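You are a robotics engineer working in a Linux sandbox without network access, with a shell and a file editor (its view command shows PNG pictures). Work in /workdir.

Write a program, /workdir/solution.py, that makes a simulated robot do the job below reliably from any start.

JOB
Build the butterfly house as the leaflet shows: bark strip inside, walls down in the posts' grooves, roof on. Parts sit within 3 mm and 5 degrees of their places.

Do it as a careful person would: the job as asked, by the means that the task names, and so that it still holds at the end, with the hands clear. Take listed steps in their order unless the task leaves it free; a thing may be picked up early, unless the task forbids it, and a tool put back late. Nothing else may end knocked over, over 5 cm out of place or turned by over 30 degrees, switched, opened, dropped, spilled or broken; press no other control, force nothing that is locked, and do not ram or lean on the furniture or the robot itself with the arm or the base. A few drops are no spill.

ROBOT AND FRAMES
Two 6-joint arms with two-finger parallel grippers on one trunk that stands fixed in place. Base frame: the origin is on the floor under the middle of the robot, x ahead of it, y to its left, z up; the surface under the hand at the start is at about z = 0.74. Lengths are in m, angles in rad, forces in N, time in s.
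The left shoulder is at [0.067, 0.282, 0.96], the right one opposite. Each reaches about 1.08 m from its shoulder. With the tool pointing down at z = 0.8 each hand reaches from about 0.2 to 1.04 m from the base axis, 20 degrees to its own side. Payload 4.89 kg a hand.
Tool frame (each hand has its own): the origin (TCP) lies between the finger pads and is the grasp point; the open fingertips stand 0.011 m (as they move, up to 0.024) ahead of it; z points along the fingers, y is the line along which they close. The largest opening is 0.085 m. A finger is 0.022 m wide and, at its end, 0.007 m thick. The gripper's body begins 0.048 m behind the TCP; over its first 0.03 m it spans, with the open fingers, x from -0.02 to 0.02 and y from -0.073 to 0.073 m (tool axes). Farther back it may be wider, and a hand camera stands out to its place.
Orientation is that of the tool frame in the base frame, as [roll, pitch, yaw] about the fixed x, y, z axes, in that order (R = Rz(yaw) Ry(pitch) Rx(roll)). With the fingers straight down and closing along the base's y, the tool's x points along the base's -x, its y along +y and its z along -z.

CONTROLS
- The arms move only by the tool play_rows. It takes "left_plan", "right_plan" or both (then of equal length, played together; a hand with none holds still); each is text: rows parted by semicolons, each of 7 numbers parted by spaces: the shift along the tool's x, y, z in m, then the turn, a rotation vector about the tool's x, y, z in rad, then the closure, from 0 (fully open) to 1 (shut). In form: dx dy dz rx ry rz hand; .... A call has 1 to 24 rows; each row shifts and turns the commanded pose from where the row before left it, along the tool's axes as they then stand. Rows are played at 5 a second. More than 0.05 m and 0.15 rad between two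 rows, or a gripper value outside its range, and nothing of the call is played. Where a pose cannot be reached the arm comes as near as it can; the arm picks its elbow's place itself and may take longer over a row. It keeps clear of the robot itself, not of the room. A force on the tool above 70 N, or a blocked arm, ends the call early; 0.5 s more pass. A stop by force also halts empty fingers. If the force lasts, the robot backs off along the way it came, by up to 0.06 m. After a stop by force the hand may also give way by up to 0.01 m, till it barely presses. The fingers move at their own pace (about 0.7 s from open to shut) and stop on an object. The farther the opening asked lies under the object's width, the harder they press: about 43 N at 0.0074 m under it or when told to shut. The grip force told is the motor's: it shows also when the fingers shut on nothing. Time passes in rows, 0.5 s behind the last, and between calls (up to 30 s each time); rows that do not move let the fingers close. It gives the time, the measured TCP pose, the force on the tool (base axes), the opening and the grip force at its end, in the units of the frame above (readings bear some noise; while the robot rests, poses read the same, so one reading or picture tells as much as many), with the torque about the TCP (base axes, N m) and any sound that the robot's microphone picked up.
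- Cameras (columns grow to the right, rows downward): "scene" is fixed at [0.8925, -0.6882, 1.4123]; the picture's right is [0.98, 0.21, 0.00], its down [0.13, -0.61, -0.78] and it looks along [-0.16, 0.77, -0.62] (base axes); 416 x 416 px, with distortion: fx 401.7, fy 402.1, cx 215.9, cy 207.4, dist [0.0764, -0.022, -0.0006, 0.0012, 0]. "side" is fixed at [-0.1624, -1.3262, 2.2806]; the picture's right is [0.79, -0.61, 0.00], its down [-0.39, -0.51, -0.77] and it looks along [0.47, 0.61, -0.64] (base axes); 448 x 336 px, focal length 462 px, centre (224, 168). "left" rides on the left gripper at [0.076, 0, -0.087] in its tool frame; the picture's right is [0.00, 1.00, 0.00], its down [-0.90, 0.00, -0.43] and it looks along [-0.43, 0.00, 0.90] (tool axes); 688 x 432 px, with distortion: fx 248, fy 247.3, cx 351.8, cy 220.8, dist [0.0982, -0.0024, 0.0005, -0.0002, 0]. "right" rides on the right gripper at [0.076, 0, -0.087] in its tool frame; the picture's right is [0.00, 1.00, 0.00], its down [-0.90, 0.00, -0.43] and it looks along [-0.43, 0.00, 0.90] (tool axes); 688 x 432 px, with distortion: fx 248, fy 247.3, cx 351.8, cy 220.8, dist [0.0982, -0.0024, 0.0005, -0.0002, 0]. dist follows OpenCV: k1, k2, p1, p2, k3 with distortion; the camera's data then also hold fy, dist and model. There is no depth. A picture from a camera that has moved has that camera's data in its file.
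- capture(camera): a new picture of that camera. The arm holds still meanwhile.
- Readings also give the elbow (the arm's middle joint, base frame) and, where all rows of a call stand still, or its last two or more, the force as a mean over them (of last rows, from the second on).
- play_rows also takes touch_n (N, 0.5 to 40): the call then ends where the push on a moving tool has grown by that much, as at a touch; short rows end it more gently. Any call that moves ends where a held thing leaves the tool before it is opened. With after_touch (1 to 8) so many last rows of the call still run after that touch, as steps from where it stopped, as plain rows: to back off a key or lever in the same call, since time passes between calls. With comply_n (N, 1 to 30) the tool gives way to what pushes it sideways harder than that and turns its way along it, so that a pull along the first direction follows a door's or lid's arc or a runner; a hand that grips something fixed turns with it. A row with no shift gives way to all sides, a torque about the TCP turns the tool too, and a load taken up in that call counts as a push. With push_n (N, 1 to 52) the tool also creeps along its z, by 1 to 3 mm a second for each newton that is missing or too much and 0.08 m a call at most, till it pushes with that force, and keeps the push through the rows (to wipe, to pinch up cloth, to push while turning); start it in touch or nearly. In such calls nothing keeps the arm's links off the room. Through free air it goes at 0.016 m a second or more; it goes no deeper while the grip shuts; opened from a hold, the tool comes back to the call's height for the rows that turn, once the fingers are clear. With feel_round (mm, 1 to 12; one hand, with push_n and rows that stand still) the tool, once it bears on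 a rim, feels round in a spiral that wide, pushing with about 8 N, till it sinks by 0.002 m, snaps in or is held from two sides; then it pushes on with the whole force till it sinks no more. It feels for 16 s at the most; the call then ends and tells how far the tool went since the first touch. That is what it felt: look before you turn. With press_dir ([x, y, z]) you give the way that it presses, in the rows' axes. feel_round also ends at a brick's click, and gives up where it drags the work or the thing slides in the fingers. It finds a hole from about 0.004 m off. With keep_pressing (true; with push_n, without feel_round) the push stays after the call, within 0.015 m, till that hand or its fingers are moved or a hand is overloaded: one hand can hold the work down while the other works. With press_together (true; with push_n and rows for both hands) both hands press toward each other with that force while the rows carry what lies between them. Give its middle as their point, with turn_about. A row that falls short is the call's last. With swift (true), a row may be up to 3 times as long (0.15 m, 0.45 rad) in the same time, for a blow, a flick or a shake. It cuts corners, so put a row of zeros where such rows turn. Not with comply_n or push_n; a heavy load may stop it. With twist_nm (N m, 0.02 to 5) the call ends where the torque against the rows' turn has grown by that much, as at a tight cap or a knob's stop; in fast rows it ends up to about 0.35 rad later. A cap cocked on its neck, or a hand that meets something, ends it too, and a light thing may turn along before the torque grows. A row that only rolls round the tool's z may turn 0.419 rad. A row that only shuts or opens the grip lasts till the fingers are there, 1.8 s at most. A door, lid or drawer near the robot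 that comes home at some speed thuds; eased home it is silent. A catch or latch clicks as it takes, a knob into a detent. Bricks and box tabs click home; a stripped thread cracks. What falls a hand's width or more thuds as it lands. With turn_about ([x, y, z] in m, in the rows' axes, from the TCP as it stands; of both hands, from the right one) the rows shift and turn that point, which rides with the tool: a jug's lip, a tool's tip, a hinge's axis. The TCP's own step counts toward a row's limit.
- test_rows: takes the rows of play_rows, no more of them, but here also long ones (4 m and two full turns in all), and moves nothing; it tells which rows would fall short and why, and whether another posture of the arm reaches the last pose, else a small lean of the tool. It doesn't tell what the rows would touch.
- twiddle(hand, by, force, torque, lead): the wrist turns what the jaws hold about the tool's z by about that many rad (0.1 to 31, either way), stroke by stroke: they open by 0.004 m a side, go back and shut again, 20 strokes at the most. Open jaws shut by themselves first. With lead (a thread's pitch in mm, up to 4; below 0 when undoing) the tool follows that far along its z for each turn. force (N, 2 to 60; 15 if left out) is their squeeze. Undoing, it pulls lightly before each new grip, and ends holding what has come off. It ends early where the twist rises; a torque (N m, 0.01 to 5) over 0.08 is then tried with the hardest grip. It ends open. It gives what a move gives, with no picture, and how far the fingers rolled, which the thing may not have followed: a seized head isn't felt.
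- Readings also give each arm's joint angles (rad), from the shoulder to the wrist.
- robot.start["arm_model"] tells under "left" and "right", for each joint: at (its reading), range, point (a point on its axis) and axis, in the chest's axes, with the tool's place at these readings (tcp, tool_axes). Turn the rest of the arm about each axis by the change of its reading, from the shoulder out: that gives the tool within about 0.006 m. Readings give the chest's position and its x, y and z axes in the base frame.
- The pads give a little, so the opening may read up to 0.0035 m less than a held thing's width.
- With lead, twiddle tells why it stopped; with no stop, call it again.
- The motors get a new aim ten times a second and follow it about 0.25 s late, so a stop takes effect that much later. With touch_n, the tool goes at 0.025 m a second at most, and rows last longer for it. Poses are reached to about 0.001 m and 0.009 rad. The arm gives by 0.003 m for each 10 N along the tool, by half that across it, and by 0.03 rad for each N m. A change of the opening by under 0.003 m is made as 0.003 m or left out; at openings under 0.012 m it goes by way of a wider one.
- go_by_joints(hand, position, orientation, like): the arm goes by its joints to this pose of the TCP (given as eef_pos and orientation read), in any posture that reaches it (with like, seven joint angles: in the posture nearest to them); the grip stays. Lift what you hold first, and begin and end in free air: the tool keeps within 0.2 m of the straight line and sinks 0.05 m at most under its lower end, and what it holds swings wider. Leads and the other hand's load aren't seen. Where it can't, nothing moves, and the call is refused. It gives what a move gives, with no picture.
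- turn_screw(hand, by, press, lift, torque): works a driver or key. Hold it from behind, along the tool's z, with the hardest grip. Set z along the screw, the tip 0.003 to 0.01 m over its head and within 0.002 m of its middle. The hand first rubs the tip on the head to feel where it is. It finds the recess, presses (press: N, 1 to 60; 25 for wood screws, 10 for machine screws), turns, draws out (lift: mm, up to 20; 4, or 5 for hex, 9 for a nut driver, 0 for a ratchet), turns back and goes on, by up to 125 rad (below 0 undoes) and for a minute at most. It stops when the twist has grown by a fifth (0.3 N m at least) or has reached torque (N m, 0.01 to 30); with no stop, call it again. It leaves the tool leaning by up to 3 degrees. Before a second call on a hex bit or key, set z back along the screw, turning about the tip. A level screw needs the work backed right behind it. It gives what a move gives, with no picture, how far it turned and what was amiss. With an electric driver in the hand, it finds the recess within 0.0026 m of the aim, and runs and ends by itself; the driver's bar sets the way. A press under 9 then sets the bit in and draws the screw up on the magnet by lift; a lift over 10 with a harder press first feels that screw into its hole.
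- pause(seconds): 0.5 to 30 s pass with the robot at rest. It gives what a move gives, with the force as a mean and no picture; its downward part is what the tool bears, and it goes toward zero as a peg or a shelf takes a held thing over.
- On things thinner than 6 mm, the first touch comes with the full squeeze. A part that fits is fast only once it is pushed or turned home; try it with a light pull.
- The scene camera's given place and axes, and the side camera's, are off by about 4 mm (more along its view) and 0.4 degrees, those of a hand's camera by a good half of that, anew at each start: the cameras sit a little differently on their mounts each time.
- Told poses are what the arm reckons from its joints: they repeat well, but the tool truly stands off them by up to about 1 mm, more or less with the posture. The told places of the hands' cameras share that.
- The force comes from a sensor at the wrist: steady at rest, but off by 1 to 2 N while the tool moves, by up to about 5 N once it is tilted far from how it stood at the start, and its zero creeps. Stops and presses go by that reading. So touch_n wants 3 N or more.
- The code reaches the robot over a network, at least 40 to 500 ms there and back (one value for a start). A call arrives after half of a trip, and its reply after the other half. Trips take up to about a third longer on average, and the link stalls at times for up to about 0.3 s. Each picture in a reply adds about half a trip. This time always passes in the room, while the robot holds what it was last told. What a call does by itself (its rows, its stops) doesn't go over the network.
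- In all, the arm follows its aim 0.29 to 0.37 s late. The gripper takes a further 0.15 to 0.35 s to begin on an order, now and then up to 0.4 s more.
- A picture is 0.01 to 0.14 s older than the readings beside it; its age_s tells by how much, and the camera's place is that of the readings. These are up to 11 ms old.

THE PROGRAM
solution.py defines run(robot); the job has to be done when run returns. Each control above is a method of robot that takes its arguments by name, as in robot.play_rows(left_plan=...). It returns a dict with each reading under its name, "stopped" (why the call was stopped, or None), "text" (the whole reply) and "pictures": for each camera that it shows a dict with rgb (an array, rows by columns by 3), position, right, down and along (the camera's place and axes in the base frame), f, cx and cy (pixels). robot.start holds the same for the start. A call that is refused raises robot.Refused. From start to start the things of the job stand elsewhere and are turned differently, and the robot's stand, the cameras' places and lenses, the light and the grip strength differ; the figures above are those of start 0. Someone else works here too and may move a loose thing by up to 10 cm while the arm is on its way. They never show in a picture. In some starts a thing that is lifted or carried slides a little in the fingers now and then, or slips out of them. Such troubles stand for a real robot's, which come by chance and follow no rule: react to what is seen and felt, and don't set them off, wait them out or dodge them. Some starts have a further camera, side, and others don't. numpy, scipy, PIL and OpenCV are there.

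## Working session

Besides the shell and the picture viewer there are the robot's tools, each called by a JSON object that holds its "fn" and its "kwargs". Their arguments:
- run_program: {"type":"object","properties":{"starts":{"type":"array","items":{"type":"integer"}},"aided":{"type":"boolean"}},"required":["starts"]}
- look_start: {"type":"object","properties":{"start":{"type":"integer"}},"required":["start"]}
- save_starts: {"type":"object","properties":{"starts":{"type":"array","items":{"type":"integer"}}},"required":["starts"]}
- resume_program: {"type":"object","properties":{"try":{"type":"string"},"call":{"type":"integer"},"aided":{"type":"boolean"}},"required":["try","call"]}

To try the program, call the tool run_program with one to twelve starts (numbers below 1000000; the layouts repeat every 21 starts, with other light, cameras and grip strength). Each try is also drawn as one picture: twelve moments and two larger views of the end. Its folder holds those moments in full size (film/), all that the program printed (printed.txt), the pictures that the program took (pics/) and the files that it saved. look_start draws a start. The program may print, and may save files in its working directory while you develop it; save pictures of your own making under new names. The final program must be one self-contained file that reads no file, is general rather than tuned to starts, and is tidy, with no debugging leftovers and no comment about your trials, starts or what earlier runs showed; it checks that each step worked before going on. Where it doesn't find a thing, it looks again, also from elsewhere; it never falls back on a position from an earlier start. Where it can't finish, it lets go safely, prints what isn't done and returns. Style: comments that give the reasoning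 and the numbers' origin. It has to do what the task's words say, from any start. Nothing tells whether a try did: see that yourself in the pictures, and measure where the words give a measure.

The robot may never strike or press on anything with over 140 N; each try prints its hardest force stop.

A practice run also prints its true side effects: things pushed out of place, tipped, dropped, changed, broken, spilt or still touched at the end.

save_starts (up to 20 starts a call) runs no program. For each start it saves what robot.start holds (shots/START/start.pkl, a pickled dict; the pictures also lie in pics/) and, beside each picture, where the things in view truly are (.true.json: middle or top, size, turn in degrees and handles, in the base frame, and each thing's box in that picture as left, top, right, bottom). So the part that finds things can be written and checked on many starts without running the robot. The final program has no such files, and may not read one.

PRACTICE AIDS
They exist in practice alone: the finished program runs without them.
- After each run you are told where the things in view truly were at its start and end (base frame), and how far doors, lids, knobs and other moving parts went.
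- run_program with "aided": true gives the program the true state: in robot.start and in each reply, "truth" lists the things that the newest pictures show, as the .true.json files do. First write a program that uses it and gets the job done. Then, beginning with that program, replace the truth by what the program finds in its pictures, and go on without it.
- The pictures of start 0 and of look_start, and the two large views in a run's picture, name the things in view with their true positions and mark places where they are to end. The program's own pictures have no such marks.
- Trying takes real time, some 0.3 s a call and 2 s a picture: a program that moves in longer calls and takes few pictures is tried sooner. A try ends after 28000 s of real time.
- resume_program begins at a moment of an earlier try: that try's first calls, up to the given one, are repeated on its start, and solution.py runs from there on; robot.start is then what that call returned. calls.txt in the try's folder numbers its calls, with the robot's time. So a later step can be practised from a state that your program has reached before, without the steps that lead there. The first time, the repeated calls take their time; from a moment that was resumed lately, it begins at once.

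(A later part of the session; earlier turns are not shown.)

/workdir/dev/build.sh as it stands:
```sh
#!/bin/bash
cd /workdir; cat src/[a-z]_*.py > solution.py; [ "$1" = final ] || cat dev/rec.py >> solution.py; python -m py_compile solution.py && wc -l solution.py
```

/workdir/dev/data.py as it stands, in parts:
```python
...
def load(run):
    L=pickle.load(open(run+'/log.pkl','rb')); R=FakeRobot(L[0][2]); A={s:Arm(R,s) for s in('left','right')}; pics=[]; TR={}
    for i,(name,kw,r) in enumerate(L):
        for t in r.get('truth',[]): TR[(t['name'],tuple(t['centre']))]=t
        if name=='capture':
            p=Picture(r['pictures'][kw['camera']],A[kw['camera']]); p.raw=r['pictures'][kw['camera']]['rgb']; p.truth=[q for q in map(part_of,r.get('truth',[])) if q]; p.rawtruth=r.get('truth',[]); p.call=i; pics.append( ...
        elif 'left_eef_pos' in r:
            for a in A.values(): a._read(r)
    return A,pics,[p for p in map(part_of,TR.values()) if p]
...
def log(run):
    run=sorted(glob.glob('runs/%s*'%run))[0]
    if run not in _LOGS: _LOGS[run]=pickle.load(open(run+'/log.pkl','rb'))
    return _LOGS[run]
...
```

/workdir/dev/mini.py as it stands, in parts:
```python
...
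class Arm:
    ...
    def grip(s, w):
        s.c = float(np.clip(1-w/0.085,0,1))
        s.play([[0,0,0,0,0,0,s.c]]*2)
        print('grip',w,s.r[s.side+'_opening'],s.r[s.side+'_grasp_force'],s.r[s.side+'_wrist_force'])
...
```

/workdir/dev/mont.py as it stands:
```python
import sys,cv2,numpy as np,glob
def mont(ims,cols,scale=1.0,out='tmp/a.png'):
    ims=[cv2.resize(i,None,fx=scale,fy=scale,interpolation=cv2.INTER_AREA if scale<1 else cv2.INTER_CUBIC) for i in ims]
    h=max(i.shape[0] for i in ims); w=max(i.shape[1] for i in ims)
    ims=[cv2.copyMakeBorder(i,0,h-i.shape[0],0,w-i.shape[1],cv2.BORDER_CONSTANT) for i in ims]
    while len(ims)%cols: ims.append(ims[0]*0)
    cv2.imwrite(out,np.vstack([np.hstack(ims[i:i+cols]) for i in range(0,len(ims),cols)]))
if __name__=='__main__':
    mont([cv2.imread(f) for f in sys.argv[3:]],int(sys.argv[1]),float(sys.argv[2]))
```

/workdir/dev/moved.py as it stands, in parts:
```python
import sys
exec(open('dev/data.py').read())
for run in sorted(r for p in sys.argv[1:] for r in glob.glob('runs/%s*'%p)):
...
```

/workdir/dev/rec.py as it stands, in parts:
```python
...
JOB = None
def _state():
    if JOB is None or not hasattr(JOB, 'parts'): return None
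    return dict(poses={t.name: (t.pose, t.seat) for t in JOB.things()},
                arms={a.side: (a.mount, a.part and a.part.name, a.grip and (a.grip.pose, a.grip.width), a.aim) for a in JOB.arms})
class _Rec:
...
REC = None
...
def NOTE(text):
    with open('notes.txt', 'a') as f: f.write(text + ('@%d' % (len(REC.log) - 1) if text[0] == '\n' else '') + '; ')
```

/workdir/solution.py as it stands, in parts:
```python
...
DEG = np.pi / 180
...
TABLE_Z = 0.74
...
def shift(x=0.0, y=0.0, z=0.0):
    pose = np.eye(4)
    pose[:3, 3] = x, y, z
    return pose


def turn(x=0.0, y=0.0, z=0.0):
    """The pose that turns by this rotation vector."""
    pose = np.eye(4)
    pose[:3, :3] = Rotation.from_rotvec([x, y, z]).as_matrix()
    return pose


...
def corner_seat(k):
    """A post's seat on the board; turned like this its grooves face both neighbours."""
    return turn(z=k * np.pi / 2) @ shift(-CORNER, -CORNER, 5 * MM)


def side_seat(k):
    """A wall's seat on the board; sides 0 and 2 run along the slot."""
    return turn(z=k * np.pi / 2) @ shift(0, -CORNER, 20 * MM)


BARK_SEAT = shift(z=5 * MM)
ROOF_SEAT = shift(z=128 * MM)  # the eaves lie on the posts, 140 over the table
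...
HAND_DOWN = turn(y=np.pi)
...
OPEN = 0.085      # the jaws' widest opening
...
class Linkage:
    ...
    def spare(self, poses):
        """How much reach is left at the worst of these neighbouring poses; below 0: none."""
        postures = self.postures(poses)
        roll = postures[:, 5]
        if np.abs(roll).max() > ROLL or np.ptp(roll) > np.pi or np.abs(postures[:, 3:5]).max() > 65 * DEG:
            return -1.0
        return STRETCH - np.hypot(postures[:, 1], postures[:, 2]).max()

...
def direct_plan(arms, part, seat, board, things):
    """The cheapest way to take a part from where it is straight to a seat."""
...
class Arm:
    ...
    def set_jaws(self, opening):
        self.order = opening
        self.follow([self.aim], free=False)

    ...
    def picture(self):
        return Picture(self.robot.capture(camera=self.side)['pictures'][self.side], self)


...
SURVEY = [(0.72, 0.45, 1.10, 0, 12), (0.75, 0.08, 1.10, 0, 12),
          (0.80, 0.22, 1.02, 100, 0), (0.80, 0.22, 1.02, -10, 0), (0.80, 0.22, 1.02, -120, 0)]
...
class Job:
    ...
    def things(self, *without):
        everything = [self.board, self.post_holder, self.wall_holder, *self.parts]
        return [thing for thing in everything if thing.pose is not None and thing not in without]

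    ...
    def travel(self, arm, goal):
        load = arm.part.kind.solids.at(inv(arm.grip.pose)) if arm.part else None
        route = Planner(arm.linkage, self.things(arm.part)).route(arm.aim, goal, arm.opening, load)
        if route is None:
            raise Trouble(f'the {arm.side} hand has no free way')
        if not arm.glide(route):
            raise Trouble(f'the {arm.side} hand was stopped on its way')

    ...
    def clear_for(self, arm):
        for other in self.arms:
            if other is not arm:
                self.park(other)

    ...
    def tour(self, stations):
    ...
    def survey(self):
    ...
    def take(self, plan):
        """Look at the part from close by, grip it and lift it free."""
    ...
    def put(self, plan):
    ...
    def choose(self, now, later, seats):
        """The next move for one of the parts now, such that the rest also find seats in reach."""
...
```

View /workdir/tmp/a.png

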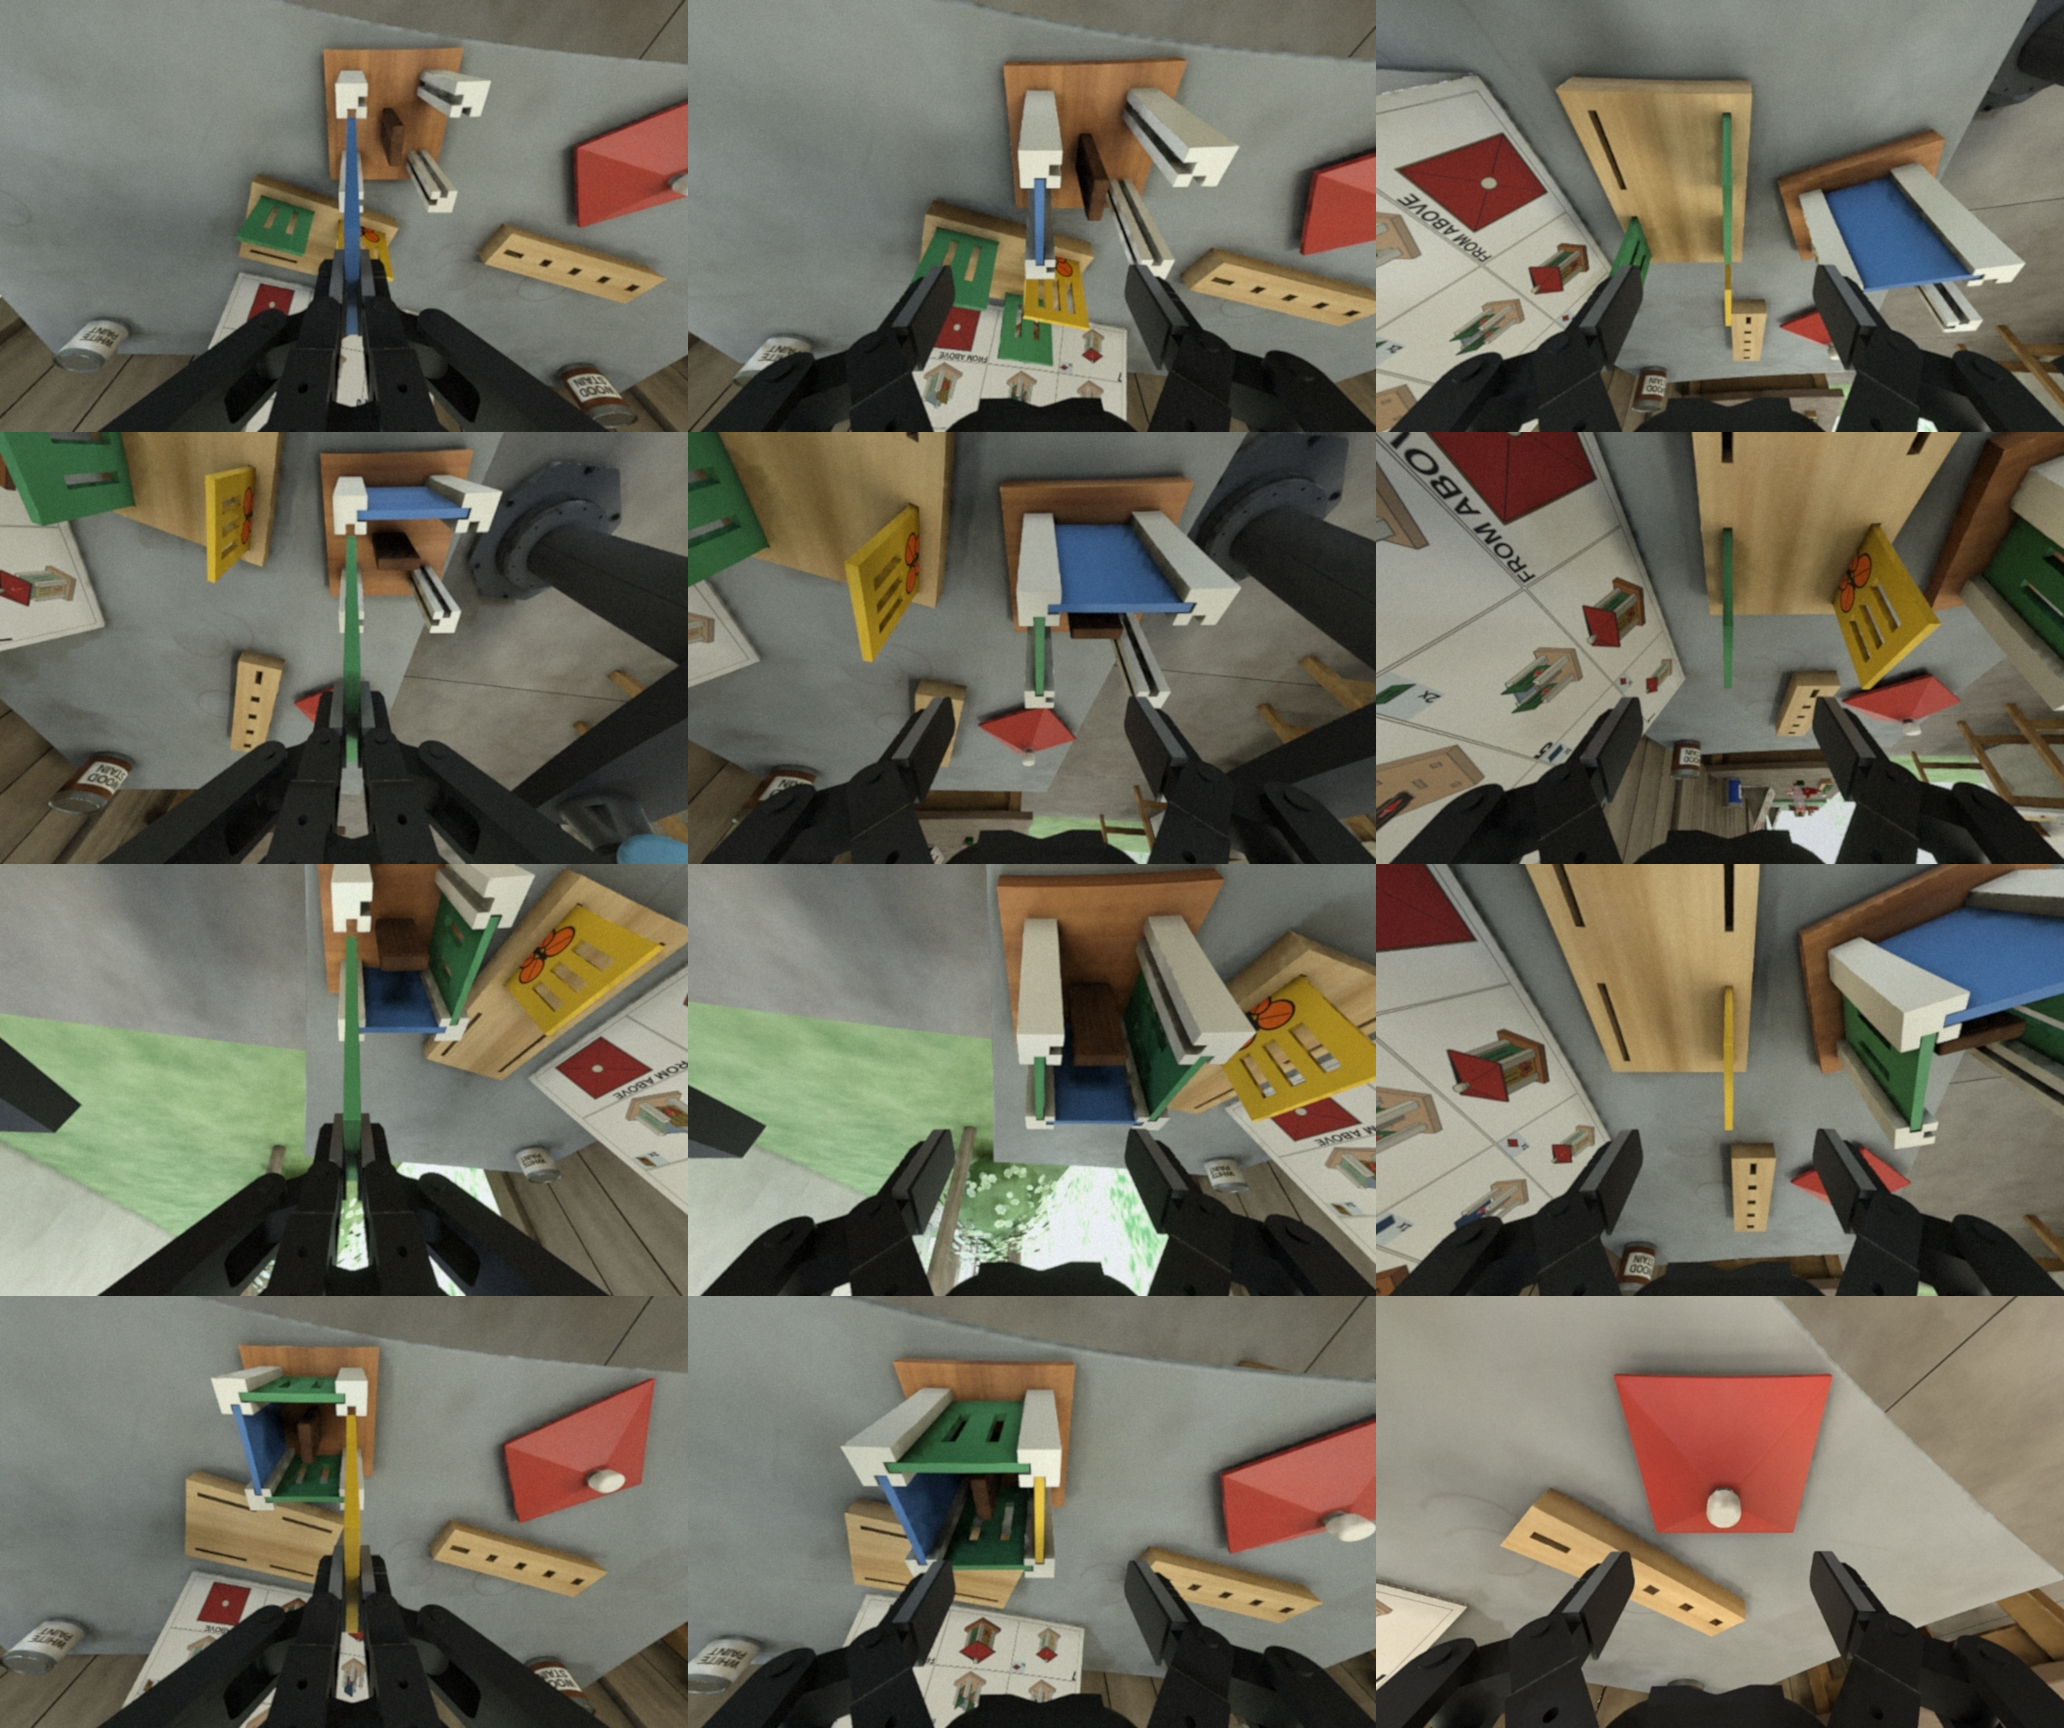

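```bash
cd /workdir; cat >> dev/rec.py <<'E'
DROP = None   # development only: (arm, rows) -> row at which to open the jaws, or None
def _play(self, **kw):
    st = _state(); hit = False
    if DROP and JOB and 'touch_n' not in kw:
        for arm in JOB.arms:
            key = arm.side + '_plan'
            if key in kw and getattr(arm, 'part', None):
                rows = [r.split() for r in kw[key].split(';')]
                i = DROP(arm, rows) if len(rows) > 7 else None
                if i is not None:
                    rows = rows[:i + 3][:22]; hit = True
                    for r in rows[i:]: r[6] = '%.3f' % max(0, 1 - arm.grip.opening / OPEN)
                    rows += [['0'] * 6 + [rows[-1][6]], ['0'] * 6 + ['1']]
                    kw[key] = '; '.join(' '.join(r) for r in rows); NOTE('DROP %s' % arm.part.name)
    r = self._r.play_rows(**kw)
    if hit: r = dict(r, stopped='the held thing left the tool')
    self.log.append(('play_rows', kw, dict(r, state=st)))
    return r
_Rec.play_rows = _play
E
cat > dev/dropset.py <<'E'
def _build(self):
    global DROP
    rnd = np.random.default_rng(int(abs(REC.start['left_eef_pos'][0]) * 1e4))
    self.survey()
    def drop(parts, seats):
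        global DROP
        taken = [p.seat[:3, 3] for p in self.parts if p.seat is not None]
        free = [s for s in seats if not any(np.allclose(s[:3, 3], t) for t in taken)]
        parts = [p for p in parts if p.seat is None]
        plan = min((direct_plan(self.arms, p, s, self.board, self.things(p)) for p in parts[:2] for s in free[:2]), key=lambda p: p.cost)
        if np.isinf(plan.cost): return
        try:
            self.take(plan)
            DROP = lambda arm, rows: int(rnd.integers(0, len(rows) - 4))
            self.travel(plan.arm, self.board.pose @ plan.seat @ plan.entry.pose(plan.entry.hover) @ plan.arm.grip.pose)
        except Trouble as t:
            NOTE(str(t))
        DROP = None
        plan.arm.part = None; plan.part.pose = None
        plan.arm.set_jaws(OPEN)
        dropped.append(plan.part)
    dropped = []
    drop([self.bark], [BARK_SEAT])
    for _ in range(rnd.integers(1, 4)):
        try:
            taken = [p.seat[:3, 3] for p in self.parts if p.seat is not None]
            free = [s for s in map(corner_seat, range(4)) if not any(np.allclose(s[:3, 3], t) for t in taken)]
            plan = self.choose([p for p in self.posts if p.seat is None], [], free)
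            if plan.seat is None: break
            self.take(plan); self.put(plan)
        except Trouble as t:
            NOTE(str(t)); plan.arm.part = None; plan.part.pose = None; plan.arm.set_jaws(OPEN); break
    else:
        drop(self.posts, [corner_seat(k) for k in range(4)])
    W = [[self.blue], self.greens, [self.yellow]]
    for i in rnd.permutation(3)[:2]:
        drop(W[i], [side_seat(k) for k in ((1, 3) if i == 1 else (0, 2))])
    if rnd.random() < 0.6: drop([self.roof], [ROOF_SEAT])
    NOTE('\ntour')
    self.tour(SURVEY)
    T = {}
    for n, kw, r in REC.log[-30:]:
        if n == 'capture':
            for t in r.get('truth', []):
                if t['tilt'] > 8 and t['name'] != 'leaflet': T[t['name']] = t
    for name, t in T.items():
        c = np.array(t['centre']); arm = self.arms[int(c[1] < 0)]
        NOTE('\nlook ' + name)
        try:
            self.clear_for(arm)
            for about in (100, -10, -120):
                for slant in (0, 15, 30):
                    pose = shift(c[0], c[1], TABLE_Z + 0.01) @ turn(y=-slant * DEG) @ shift(z=0.2) @ turn(z=about * np.sign(arm.linkage.shoulder[1]) * DEG) @ HAND_DOWN
                    if arm.linkage.spare(pose) > 0:
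                        self.travel(arm, pose); arm.picture(); break
        except Trouble as t:
            NOTE(str(t))
Job.build = _build
E
dev/build.sh; cat dev/dropset.py >> solution.py
```

```text
1362 solution.py
```

{"fn": "run_program", "kwargs": {"starts": [0,2,3,5,9,10,11,12,13,14,16,19], "aided": true}}

```text
start 0: the program ran to its end; ended at 240 s after 97 calls; force stops 0; side effects: none; picture: runs/022_start0/film.png
truly, at the start (base frame, m): cedar floor board middle [0.692, -0.128, 0.75], turned -171.0 degrees; grooved post middle [0.907, 0.353, 0.822], turned 80.0 degrees; grooved post middle [0.897, 0.299, 0.822], turned 170.0 degrees; grooved post middle [0.887, 0.245, 0.822], turned 80.0 degrees; grooved post middle [0.877, 0.191, 0.822], turned -10.0 degrees; bark strip middle [0.971, 0.344, 0.792], turned 119.0 degrees; yellow wall panel middle [0.852, -0.127, 0.807], turned -102.0 degrees; green wall panel middle [0.827, -0.245, 0.807], turned -102.0 degrees; green wall panel middle [0.96, -0.15, 0.807], turned -102.0 degrees; blue wall panel middle [0.934, -0.268, 0.807], turned -102.0 degrees; red roof middle [0.708, 0.226, 0.778], turned 126.0 degrees; post holder middle [0.886, 0.24, 0.755], turned -100.0 degrees; wall holder middle [0.893, -0.197, 0.755], turned -102.0 degrees
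truly, at the end (base frame, m): cedar floor board middle [0.692, -0.128, 0.75], turned -171.0 degrees; grooved post middle [0.907, 0.353, 0.822], turned 80.0 degrees; grooved post middle [0.897, 0.299, 0.822], turned 170.0 degrees; grooved post middle [0.887, 0.245, 0.822], turned 80.0 degrees; grooved post middle [0.877, 0.191, 0.822], turned -10.0 degrees; bark strip middle [0.848, -0.012, 0.746], turned -20.0 degrees; yellow wall panel middle [0.852, -0.127, 0.807], turned -102.0 degrees; green wall panel middle [0.805, -0.345, 0.796], turned 80.0 degrees; green wall panel middle [0.96, -0.15, 0.807], turned -102.0 degrees; blue wall panel middle [0.935, -0.268, 0.807], turned -102.0 degrees; red roof middle [0.708, 0.226, 0.778], turned 126.0 degrees; wall holder middle [0.893, -0.198, 0.755], turned -102.0 degrees; leaflet middle [1.142, -0.15, 0.873], turned -101.0 degrees
calls 98 pictures 30 cpu 16

start 2: the program ran to its end; ended at 359 s after 141 calls; force stops 0; side effects: none; picture: runs/022_start2/film.png
truly, at the start (base frame, m): cedar floor board middle [0.79, -0.114, 0.75], turned 83.0 degrees; grooved post middle [0.903, 0.38, 0.822], turned 104.0 degrees; grooved post middle [0.916, 0.326, 0.822], turned -166.0 degrees; grooved post middle [0.929, 0.273, 0.822], turned 104.0 degrees; grooved post middle [0.943, 0.219, 0.822], turned 14.0 degrees; bark strip middle [0.933, 0.029, 0.792], turned 95.0 degrees; yellow wall panel middle [0.75, -0.311, 0.807], turned -86.0 degrees; green wall panel middle [0.758, -0.431, 0.807], turned -86.0 degrees; green wall panel middle [0.86, -0.304, 0.807], turned -86.0 degrees; blue wall panel middle [0.868, -0.424, 0.807], turned -86.0 degrees; red roof middle [0.734, 0.21, 0.778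], turned 102.0 degrees; post holder middle [0.931, 0.268, 0.755], turned -76.0 degrees
truly, at the end (base frame, m): cedar floor board middle [0.787, -0.117, 0.75], turned 83.0 degrees; grooved post middle [0.737, -0.156, 0.812], turned -7.0 degrees; grooved post middle [0.916, 0.326, 0.822], turned -166.0 degrees; grooved post middle [0.84, 0.088, 0.752], turned -36.0 degrees; grooved post middle [0.943, 0.219, 0.822], turned 14.0 degrees; bark strip middle [0.897, -0.131, 0.746], turned -20.0 degrees; yellow wall panel middle [0.721, -0.284, 0.77], turned -126.0 degrees; green wall panel middle [0.758, -0.431, 0.807], turned -86.0 degrees; green wall panel middle [0.86, -0.304, 0.807], turned -86.0 degrees; blue wall panel middle [0.869, -0.446, 0.805], turned -86.0 degrees; red roof middle [0.733, 0.21, 0.778], turned 102.0 degrees; wall holder middle [0.809, -0.368, 0.755], turned -86.0 degrees; white paint tin middle [1.21, -0.61, 0.776], turned -124.0 degrees
calls 142 pictures 39 cpu 18

start 3: the program ran to its end; ended at 397 s after 147 calls; force stops 0; side effects: none; picture: runs/022_start3/film.png
truly, at the start (base frame, m): cedar floor board middle [0.719, 0.004, 0.75], turned -5.0 degrees; grooved post middle [0.897, 0.355, 0.822], turned 93.0 degrees; grooved post middle [0.9, 0.3, 0.822], turned -177.0 degrees; grooved post middle [0.902, 0.245, 0.822], turned 93.0 degrees; grooved post middle [0.905, 0.19, 0.822], turned 3.0 degrees; bark strip middle [0.922, 0.044, 0.792], turned -134.0 degrees; yellow wall panel middle [0.797, -0.28, 0.807], turned -83.0 degrees; green wall panel middle [0.81, -0.399, 0.807], turned -83.0 degrees; green wall panel middle [0.906, -0.268, 0.807], turned -83.0 degrees; blue wall panel middle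 [0.92, -0.387, 0.807], turned -83.0 degrees; red roof middle [0.737, 0.203, 0.778], turned 14.0 degrees; post holder middle [0.902, 0.24, 0.755], turned -87.0 degrees
truly, at the end (base frame, m): cedar floor board middle [0.72, 0.006, 0.75], turned -8.0 degrees; grooved post middle [0.771, 0.044, 0.812], turned 172.0 degrees; grooved post middle [0.682, 0.057, 0.812], turned -98.0 degrees; grooved post middle [0.849, 0.015, 0.752], turned 157.0 degrees; grooved post middle [0.905, 0.19, 0.822], turned 3.0 degrees; bark strip middle [0.924, 0.043, 0.792], turned -135.0 degrees; yellow wall panel middle [0.662, -0.136, 0.78], turned 119.0 degrees; green wall panel middle [0.81, -0.399, 0.807], turned -83.0 degrees; green wall panel middle [0.906, -0.268, 0.807], turned -83.0 degrees; blue wall panel middle [0.922, -0.386, 0.808], turned -83.0 degrees; red roof middle [0.752, 0.134, 0.782], turned -8.0 degrees; wall holder middle [0.858, -0.333, 0.755], turned -83.0 degrees
calls 148 pictures 37 cpu 19

start 5: the program ran to its end; ended at 369 s after 142 calls; force stops 0; side effects: none; picture: runs/022_start5/film.png
truly, at the start (base frame, m): cedar floor board middle [0.802, 0.038, 0.75], turned -162.0 degrees; grooved post middle [0.899, 0.489, 0.822], turned 98.0 degrees; grooved post middle [0.907, 0.435, 0.822], turned -172.0 degrees; grooved post middle [0.914, 0.38, 0.822], turned 98.0 degrees; grooved post middle [0.922, 0.326, 0.822], turned 8.0 degrees; bark strip middle [1.026, 0.338, 0.792], turned 122.0 degrees; yellow wall panel middle [0.781, -0.175, 0.807], turned -93.0 degrees; green wall panel middle [0.775, -0.295, 0.807], turned -93.0 degrees; green wall panel middle [0.891, -0.181, 0.807], turned -93.0 degrees; blue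 wall panel middle [0.885, -0.301, 0.807], turned -93.0 degrees; red roof middle [0.752, 0.297, 0.778], turned 69.0 degrees; wall holder middle [0.833, -0.238, 0.755], turned -93.0 degrees
truly, at the end (base frame, m): cedar floor board middle [0.801, 0.034, 0.75], turned -162.0 degrees; grooved post middle [0.772, -0.023, 0.812], turned 18.0 degrees; grooved post middle [0.86, 0.17, 0.752], turned -42.0 degrees; grooved post middle [0.914, 0.38, 0.822], turned 98.0 degrees; grooved post middle [0.922, 0.326, 0.822], turned 8.0 degrees; bark strip middle [1.047, 0.234, 0.76], turned 122.0 degrees; yellow wall panel middle [0.721, -0.233, 0.761], turned -24.0 degrees; green wall panel middle [0.69, -0.4, 0.743], turned 173.0 degrees; green wall panel middle [0.891, -0.181, 0.807], turned -93.0 degrees; blue wall panel middle [0.885, -0.301, 0.807], turned -93.0 degrees; red roof middle [0.752, 0.297, 0.778], turned 69.0 degrees; wall holder middle [0.833, -0.238, 0.755], turned -93.0 degrees
calls 143 pictures 39 cpu 18

start 9: the program ran to its end; ended at 436 s after 164 calls; force stops 0; side effects: none; picture: runs/022_start9/film.png
truly, at the start (base frame, m): cedar floor board middle [0.81, -0.057, 0.75], turned 84.0 degrees; grooved post middle [0.931, 0.347, 0.822], turned 86.0 degrees; grooved post middle [0.928, 0.292, 0.822], turned 176.0 degrees; grooved post middle [0.924, 0.237, 0.822], turned 86.0 degrees; grooved post middle [0.921, 0.183, 0.822], turned -4.0 degrees; bark strip middle [0.665, 0.007, 0.792], turned 35.0 degrees; yellow wall panel middle [0.888, -0.262, 0.807], turned -106.0 degrees; green wall panel middle [0.854, -0.377, 0.807], turned -106.0 degrees; green wall panel middle [0.993, -0.293, 0.807], turned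 -106.0 degrees; blue wall panel middle [0.959, -0.409, 0.807], turned -106.0 degrees; red roof middle [0.763, 0.151, 0.778], turned -93.0 degrees; post holder middle [0.924, 0.232, 0.755], turned -94.0 degrees
truly, at the end (base frame, m): cedar floor board middle [0.806, -0.055, 0.75], turned 84.0 degrees; grooved post middle [0.757, -0.096, 0.812], turned -6.0 degrees; grooved post middle [0.766, -0.006, 0.812], turned -96.0 degrees; grooved post middle [0.856, -0.015, 0.812], turned 175.0 degrees; grooved post middle [0.908, -0.02, 0.752], turned -175.0 degrees; bark strip middle [0.665, 0.008, 0.793], turned 35.0 degrees; yellow wall panel middle [0.888, -0.262, 0.807], turned -106.0 degrees; green wall panel middle [0.778, -0.276, 0.743], turned -109.0 degrees; green wall panel middle [0.993, -0.294, 0.807], turned -106.0 degrees; blue wall panel middle [0.954, -0.102, 0.779], turned 78.0 degrees; red roof middle [0.763, 0.151, 0.778], turned -93.0 degrees; leaflet middle [1.117, 0.043, 0.873], turned -85.0 degrees; wall holder middle [0.924, -0.335, 0.755], turned -106.0 degrees; post holder middle [0.924, 0.232, 0.755], turned -94.0 degrees
calls 165 pictures 42 cpu 21

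start 10: the program ran to its end; ended at 391 s after 147 calls; force stops 0; side effects: none; picture: runs/022_start10/film.png
truly, at the start (base frame, m): cedar floor board middle [0.889, -0.119, 0.75], turned -176.0 degrees; grooved post middle [0.912, 0.266, 0.822], turned 85.0 degrees; grooved post middle [0.908, 0.211, 0.822], turned 175.0 degrees; grooved post middle [0.903, 0.156, 0.822], turned 85.0 degrees; grooved post middle [0.898, 0.101, 0.822], turned -5.0 degrees; bark strip middle [0.733, -0.03, 0.792], turned -164.0 degrees; yellow wall panel middle [0.756, -0.304, 0.807], turned -76.0 degrees; green wall panel middle [0.786, -0.42, 0.807], turned -76.0 degrees; green wall panel middle [0.863, -0.277, 0.807], turned -76.0 degrees; blue wall panel middle [0.893, -0.393, 0.807], turned -76.0 degrees; red roof middle [0.737, 0.196, 0.778], turned -175.0 degrees; wall holder middle [0.825, -0.349, 0.755], turned -76.0 degrees; post holder middle [0.902, 0.151, 0.755], turned -95.0 degrees
truly, at the end (base frame, m): cedar floor board middle [0.884, -0.119, 0.75], turned -176.0 degrees; grooved post middle [0.925, -0.071, 0.812], turned -176.0 degrees; grooved post middle [0.835, -0.077, 0.812], turned -86.0 degrees; grooved post middle [0.903, 0.156, 0.822], turned 85.0 degrees; grooved post middle [0.854, 0.146, 0.752], turned 175.0 degrees; bark strip middle [0.733, -0.031, 0.792], turned -165.0 degrees; yellow wall panel middle [0.827, -0.407, 0.773], turned -178.0 degrees; green wall panel middle [0.851, -0.573, 0.799], turned 107.0 degrees; green wall panel middle [0.863, -0.277, 0.807], turned -76.0 degrees; blue wall panel middle [0.893, -0.393, 0.807], turned -76.0 degrees; red roof middle [0.737, 0.196, 0.778], turned -175.0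 degrees; wall holder middle [0.825, -0.349, 0.755], turned -76.0 degrees; white paint tin middle [1.21, -0.61, 0.776], turned -124.0 degrees
calls 148 pictures 39 cpu 21

start 11: the program ran to its end; ended at 403 s after 147 calls; force stops 0; side effects: none; picture: runs/022_start11/film.png
truly, at the start (base frame, m): cedar floor board middle [0.904, -0.127, 0.75], turned 78.0 degrees; grooved post middle [0.914, 0.252, 0.822], turned 86.0 degrees; grooved post middle [0.91, 0.198, 0.822], turned 176.0 degrees; grooved post middle [0.906, 0.143, 0.822], turned 86.0 degrees; grooved post middle [0.903, 0.088, 0.822], turned -4.0 degrees; bark strip middle [0.998, 0.0, 0.792], turned -46.0 degrees; yellow wall panel middle [0.748, -0.331, 0.807], turned -82.0 degrees; green wall panel middle [0.765, -0.45, 0.807], turned -82.0 degrees; green wall panel middle [0.857, -0.316, 0.807], turned -82.0 degrees; blue wall panel middle [0.874, -0.435, 0.807], turned -82.0 degrees; red roof middle [0.724, 0.127, 0.778], turned -163.0 degrees; post holder middle [0.906, 0.138, 0.755], turned -94.0 degrees; wall holder middle [0.811, -0.383, 0.755], turned -82.0 degrees
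truly, at the end (base frame, m): cedar floor board middle [0.902, -0.13, 0.75], turned 78.0 degrees; grooved post middle [0.955, -0.095, 0.812], turned 168.0 degrees; grooved post middle [0.995, 0.156, 0.765], turned 139.0 degrees; grooved post middle [0.906, 0.143, 0.822], turned 86.0 degrees; grooved post middle [0.902, 0.088, 0.822], turned -4.0 degrees; bark strip middle [0.946, -0.031, 0.746], turned -100.0 degrees; yellow wall panel middle [0.748, -0.332, 0.807], turned -82.0 degrees; green wall panel middle [0.795, -0.241, 0.76], turned 98.0 degrees; green wall panel middle [0.857, -0.317, 0.807], turned -82.0 degrees; blue wall panel middle [0.909, -0.636, 0.779], turned 96.0 degrees; red roof middle [0.771, -0.104, 0.782], turned 141.0 degrees; wall holder middle [0.811, -0.383, 0.755], turned -82.0 degrees; white paint tin middle [1.21, -0.66, 0.776], turned -124.0 degrees
calls 148 pictures 40 cpu 20

start 12: the program ran to its end; ended at 511 s after 182 calls; force stops 0; side effects: none; picture: runs/022_start12/film.png
truly, at the start (base frame, m): cedar floor board middle [0.858, -0.047, 0.75], turned -56.0 degrees; grooved post middle [0.919, 0.366, 0.822], turned 92.0 degrees; grooved post middle [0.922, 0.312, 0.822], turned -178.0 degrees; grooved post middle [0.924, 0.257, 0.822], turned 92.0 degrees; grooved post middle [0.926, 0.202, 0.822], turned 2.0 degrees; bark strip middle [1.016, 0.196, 0.792], turned 10.0 degrees; yellow wall panel middle [0.741, -0.247, 0.807], turned -98.0 degrees; green wall panel middle [0.723, -0.366, 0.807], turned -98.0 degrees; green wall panel middle [0.85, -0.263, 0.807], turned -98.0 degrees; blue wall panel middle [0.832, -0.382, 0.807], turned -98.0 degrees; red roof middle [0.744, 0.231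, 0.778], turned -40.0 degrees; wall holder middle [0.786, -0.315, 0.755], turned -98.0 degrees
truly, at the end (base frame, m): cedar floor board middle [0.851, -0.043, 0.75], turned -56.0 degrees; grooved post middle [0.914, -0.055, 0.812], turned 124.0 degrees; grooved post middle [0.788, -0.031, 0.812], turned -56.0 degrees; grooved post middle [0.863, 0.019, 0.812], turned -145.0 degrees; grooved post middle [1.002, 0.025, 0.752], turned -25.0 degrees; bark strip middle [1.059, 0.214, 0.746], turned -39.0 degrees; yellow wall panel middle [0.871, -0.111, 0.763], turned 73.0 degrees; green wall panel middle [0.723, -0.366, 0.807], turned -98.0 degrees; green wall panel middle [0.851, -0.264, 0.807], turned -98.0 degrees; blue wall panel middle [0.785, -0.186, 0.768], turned 17.0 degrees; red roof middle [0.813, 0.147, 0.778], turned -77.0 degrees; wall holder middle [0.786, -0.315, 0.755], turned -98.0 degrees; leaflet middle [1.183, -0.019, 0.873], turned -86.0 degrees
calls 183 pictures 46 cpu 21

start 13: the program ran to its end; ended at 368 s after 142 calls; force stops 0; side effects: none; picture: runs/022_start13/film.png
truly, at the start (base frame, m): cedar floor board middle [0.754, 0.062, 0.75], turned 129.0 degrees; grooved post middle [0.918, 0.355, 0.822], turned 108.0 degrees; grooved post middle [0.935, 0.303, 0.822], turned -162.0 degrees; grooved post middle [0.952, 0.251, 0.822], turned 108.0 degrees; grooved post middle [0.969, 0.198, 0.822], turned 18.0 degrees; bark strip middle [0.856, 0.521, 0.792], turned -23.0 degrees; yellow wall panel middle [0.858, -0.181, 0.807], turned -118.0 degrees; green wall panel middle [0.802, -0.287, 0.807], turned -118.0 degrees; green wall panel middle [0.955, -0.233, 0.807], turned -118.0 degrees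; blue wall panel middle [0.899, -0.338, 0.807], turned -118.0 degrees; red roof middle [0.714, 0.305, 0.778], turned -86.0 degrees; wall holder middle [0.878, -0.26, 0.755], turned -118.0 degrees
truly, at the end (base frame, m): cedar floor board middle [0.757, 0.063, 0.75], turned 130.0 degrees; grooved post middle [0.821, 0.057, 0.812], turned 129.0 degrees; grooved post middle [0.811, 0.187, 0.752], turned 19.0 degrees; grooved post middle [0.952, 0.251, 0.822], turned 108.0 degrees; grooved post middle [0.969, 0.198, 0.822], turned 18.0 degrees; bark strip middle [0.857, 0.313, 0.746], turned 21.0 degrees; yellow wall panel middle [0.733, -0.001, 0.763], turned -153.0 degrees; green wall panel middle [0.802, -0.287, 0.807], turned -118.0 degrees; green wall panel middle [0.955, -0.233, 0.807], turned -118.0 degrees; blue wall panel middle [0.697, -0.113, 0.779], turned -6.0 degrees; red roof middle [0.694, 0.304, 0.778], turned -85.0 degrees; wall holder middle [0.878, -0.26, 0.755], turned -118.0 degrees
calls 143 pictures 40 cpu 18

start 14: the program ran to its end; ended at 422 s after 175 calls; force stops 0; side effects: none; picture: runs/022_start14/film.png
truly, at the start (base frame, m): cedar floor board middle [0.871, 0.016, 0.75], turned -13.0 degrees; grooved post middle [0.93, 0.402, 0.822], turned 99.0 degrees; grooved post middle [0.938, 0.348, 0.822], turned -171.0 degrees; grooved post middle [0.947, 0.294, 0.822], turned 99.0 degrees; grooved post middle [0.955, 0.239, 0.822], turned 9.0 degrees; bark strip middle [0.676, 0.08, 0.792], turned 84.0 degrees; yellow wall panel middle [0.81, -0.174, 0.807], turned -100.0 degrees; green wall panel middle [0.789, -0.292, 0.807], turned -100.0 degrees; green wall panel middle [0.918, -0.193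, 0.807], turned -100.0 degrees; blue wall panel middle [0.898, -0.311, 0.807], turned -100.0 degrees; red roof middle [0.778, 0.348, 0.778], turned -93.0 degrees; wall holder middle [0.854, -0.243, 0.755], turned -100.0 degrees; post holder middle [0.947, 0.289, 0.755], turned -81.0 degrees
truly, at the end (base frame, m): cedar floor board middle [0.868, 0.017, 0.75], turned -12.0 degrees; grooved post middle [0.814, -0.018, 0.812], turned -11.0 degrees; grooved post middle [0.834, 0.07, 0.812], turned -102.0 degrees; grooved post middle [0.922, 0.051, 0.812], turned 168.0 degrees; grooved post middle [1.079, 0.115, 0.752], turned -8.0 degrees; bark strip middle [0.745, 0.072, 0.746], turned 84.0 degrees; yellow wall panel middle [0.759, -0.177, 0.764], turned -77.0 degrees; green wall panel middle [0.87, -0.005, 0.763], turned 8.0 degrees; green wall panel middle [0.918, -0.193, 0.807], turned -100.0 degrees; blue wall panel middle [0.898, -0.311, 0.807], turned -100.0 degrees; red roof middle [0.781, 0.348, 0.778], turned -89.0 degrees; wall holder middle [0.854, -0.243, 0.755], turned -100.0 degrees; post holder middle [0.947, 0.289, 0.755], turned -81.0 degrees; leaflet middle [1.198, 0.057, 0.873], turned -91.0 degrees
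calls 176 pictures 46 cpu 22

start 16: the program ran to its end; ended at 268 s after 105 calls; force stops 0; side effects: none; picture: runs/022_start16/film.png
truly, at the start (base frame, m): cedar floor board middle [0.821, -0.049, 0.75], turned 156.0 degrees; grooved post middle [0.916, 0.34, 0.822], turned 90.0 degrees; grooved post middle [0.916, 0.285, 0.822], turned 180.0 degrees; grooved post middle [0.916, 0.23, 0.822], turned 90.0 degrees; grooved post middle [0.916, 0.175, 0.822], turned 0.0 degrees; bark strip middle [0.991, 0.169, 0.792], turned 14.0 degrees; yellow wall panel middle [0.805, -0.336, 0.807], turned -59.0 degrees; green wall panel middle [0.868, -0.439, 0.807], turned -59.0 degrees; green wall panel middle [0.899, -0.279, 0.807], turned -59.0 degrees; blue wall panel middle [0.962, -0.382, 0.807], turned -59.0 degrees; red roof middle [0.745, 0.213, 0.778], turned -153.0 degrees; wall holder middle [0.884, -0.359, 0.755], turned -59.0 degrees
truly, at the end (base frame, m): 
calls 106 pictures 27 cpu 17

start 19: the program ran to its end; ended at 446 s after 177 calls; force stops 0; side effects: house side on the floor; picture: runs/022_start19/film.png
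truly, at the start (base frame, m): cedar floor board middle [0.715, -0.013, 0.75], turned -84.0 degrees; grooved post middle [0.969, 0.307, 0.822], turned 75.0 degrees; grooved post middle [0.955, 0.254, 0.822], turned 165.0 degrees; grooved post middle [0.941, 0.201, 0.822], turned 75.0 degrees; grooved post middle [0.927, 0.148, 0.822], turned -15.0 degrees; bark strip middle [0.681, 0.106, 0.792], turned 18.0 degrees; yellow wall panel middle [0.691, -0.246, 0.807], turned -67.0 degrees; green wall panel middle [0.738, -0.356, 0.807], turned -67.0 degrees; green wall panel middle [0.792, -0.202, 0.807], turned -67.0 degrees; blue wall panel middle [0.84, -0.313, 0.807], turned -67.0 degrees; red roof middle [0.763, 0.267, 0.778], turned -178.0 degrees; wall holder middle [0.765, -0.279, 0.755], turned -67.0 degrees; post holder middle [0.94, 0.196, 0.755], turned -105.0 degrees
truly, at the end (base frame, m): cedar floor board middle [0.718, -0.013, 0.75], turned -83.0 degrees; grooved post middle [0.757, 0.037, 0.812], turned -173.0 degrees; grooved post middle [0.668, 0.027, 0.812], turned -83.0 degrees; grooved post middle [0.768, -0.052, 0.812], turned 97.0 degrees; grooved post middle [0.841, -0.06, 0.752], turned -11.0 degrees; bark strip middle [0.75, 0.112, 0.746], turned -104.0 degrees; yellow wall panel middle [0.691, -0.246, 0.807], turned -67.0 degrees; green wall panel middle [0.738, -0.356, 0.807], turned -67.0 degrees; green wall panel middle [0.301, -0.051, 0.003], turned -52.0 degrees; blue wall panel middle [0.907, -0.305, 0.761], turned -92.0 degrees; red roof middle [0.761, 0.173, 0.778], turned 168.0 degrees; wall holder middle [0.765, -0.279, 0.755], turned -67.0 degrees; leaflet middle [1.164, -0.013, 0.873], turned -87.0 degrees
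calls 178 pictures 46 cpu 21
```

```bash
cd /workdir; cat > tmp/t.py <<'E'
exec(open('dev/data.py').read())
ims=[]
for run in sorted(glob.glob('runs/022_*')):
    notes=open(run+'/notes.txt').read()
    r=run[5:]; L=pickle.load(open(run+'/log.pkl','rb')); C=[i for i,l in enumerate(L) if l[0]=='capture']
    looks=[(l.split('@')[0][5:],int(l.split('@')[1].split(';')[0])) for l in notes.split('\n') if l.startswith('look')]
    print(r,[x for x in notes.replace('\n','').split('; ') if x.startswith(('the ','no '))],looks)
    for name,c in looks:
        cs=[i for i in C if i>c][:3]
        if len(cs)<2: continue
        rr=L[cs[1]][2]; im=list(rr['pictures'].values())[0]['rgb'][20:320,194:514,::-1].copy()
        t=[t for t in rr['truth'] if t['name']==name and t['tilt']>8]
        cv2.putText(im,'%s %s %s'%(r[9:],name[:5],t and t[0]['tilt']),(3,14),0,0.5,(0,0,255),1); ims.append(im)
mont(ims,7,0.85)
E
python tmp/t.py
```

```text
022_start0 ['the left hand was stopped on its way', 'the post 1 is not where it was', 'the right hand was stopped on its way', 'the right hand was stopped on its way'] [('bark strip', 82), ('green wall panel', 89)]
022_start10 ['the right hand was stopped on its way', 'the left hand was stopped on its way', 'the right hand was stopped on its way', 'the right hand was stopped on its way'] [('grooved post', 120), ('yellow wall panel', 128), ('green wall panel', 137)]
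022_start11 ['the right hand was stopped on its way', 'the left hand was stopped on its way', 'the right hand was stopped on its way', 'the right hand was stopped on its way', 'the right hand was stopped on its way'] [('grooved post', 113), ('bark strip', 122), ('green wall panel', 131), ('blue wall panel', 139)]
022_start12 ['the left hand was stopped on its way', 'the left hand was stopped on its way', 'the right hand was stopped on its way', 'the right hand was stopped on its way', 'the left hand was stopped on its way'] [('grooved post', 147), ('bark strip', 156), ('yellow wall panel', 164), ('blue wall panel', 174)]
022_start13 ['the left hand was stopped on its way', 'the left hand was stopped on its way', 'the right hand was stopped on its way', 'the right hand was stopped on its way', 'the left hand was stopped on its way'] [('grooved post', 110), ('bark strip', 119), ('yellow wall panel', 127), ('blue wall panel', 134)]
022_start14 ['the left hand was stopped on its way', 'the left hand was stopped on its way', 'the right hand was stopped on its way', 'the right hand was stopped on its way', 'the left hand was stopped on its way'] [('grooved post', 144), ('bark strip', 154), ('yellow wall panel', 161), ('green wall panel', 168)]
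022_start16 ['the left hand was stopped on its way', 'the right hand was stopped on its way', 'the right hand was stopped on its way', 'the left hand was stopped on its way'] []
022_start19 ['the left hand was stopped on its way', 'the left hand was stopped on its way', 'the right hand was stopped on its way', 'the right hand was stopped on its way', 'the left hand was stopped on its way'] [('grooved post', 146), ('bark strip', 153), ('green wall panel', 162), ('blue wall panel', 169)]
022_start2 ['the left hand was stopped on its way', 'the left hand was stopped on its way', 'the right hand was stopped on its way', 'the right hand was stopped on its way'] [('grooved post', 107), ('bark strip', 116), ('yellow wall panel', 124), ('blue wall panel', 133)]
022_start3 ['the right hand was stopped on its way', 'the left hand was stopped on its way', 'the right hand was stopped on its way', 'the right hand was stopped on its way', 'the left hand was stopped on its way'] [('grooved post', 129), ('yellow wall panel', 138)]
022_start5 ['the left hand was stopped on its way', 'the left hand was stopped on its way', 'the right hand was stopped on its way', 'the right hand was stopped on its way'] [('grooved post', 108), ('bark strip', 116), ('yellow wall panel', 124), ('green wall panel', 133)]
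022_start9 ['the left hand was stopped on its way', 'the left hand was stopped on its way', 'the right hand was stopped on its way', 'the right hand was stopped on its way'] [('grooved post', 141), ('green wall panel', 148), ('blue wall panel', 156)]
```

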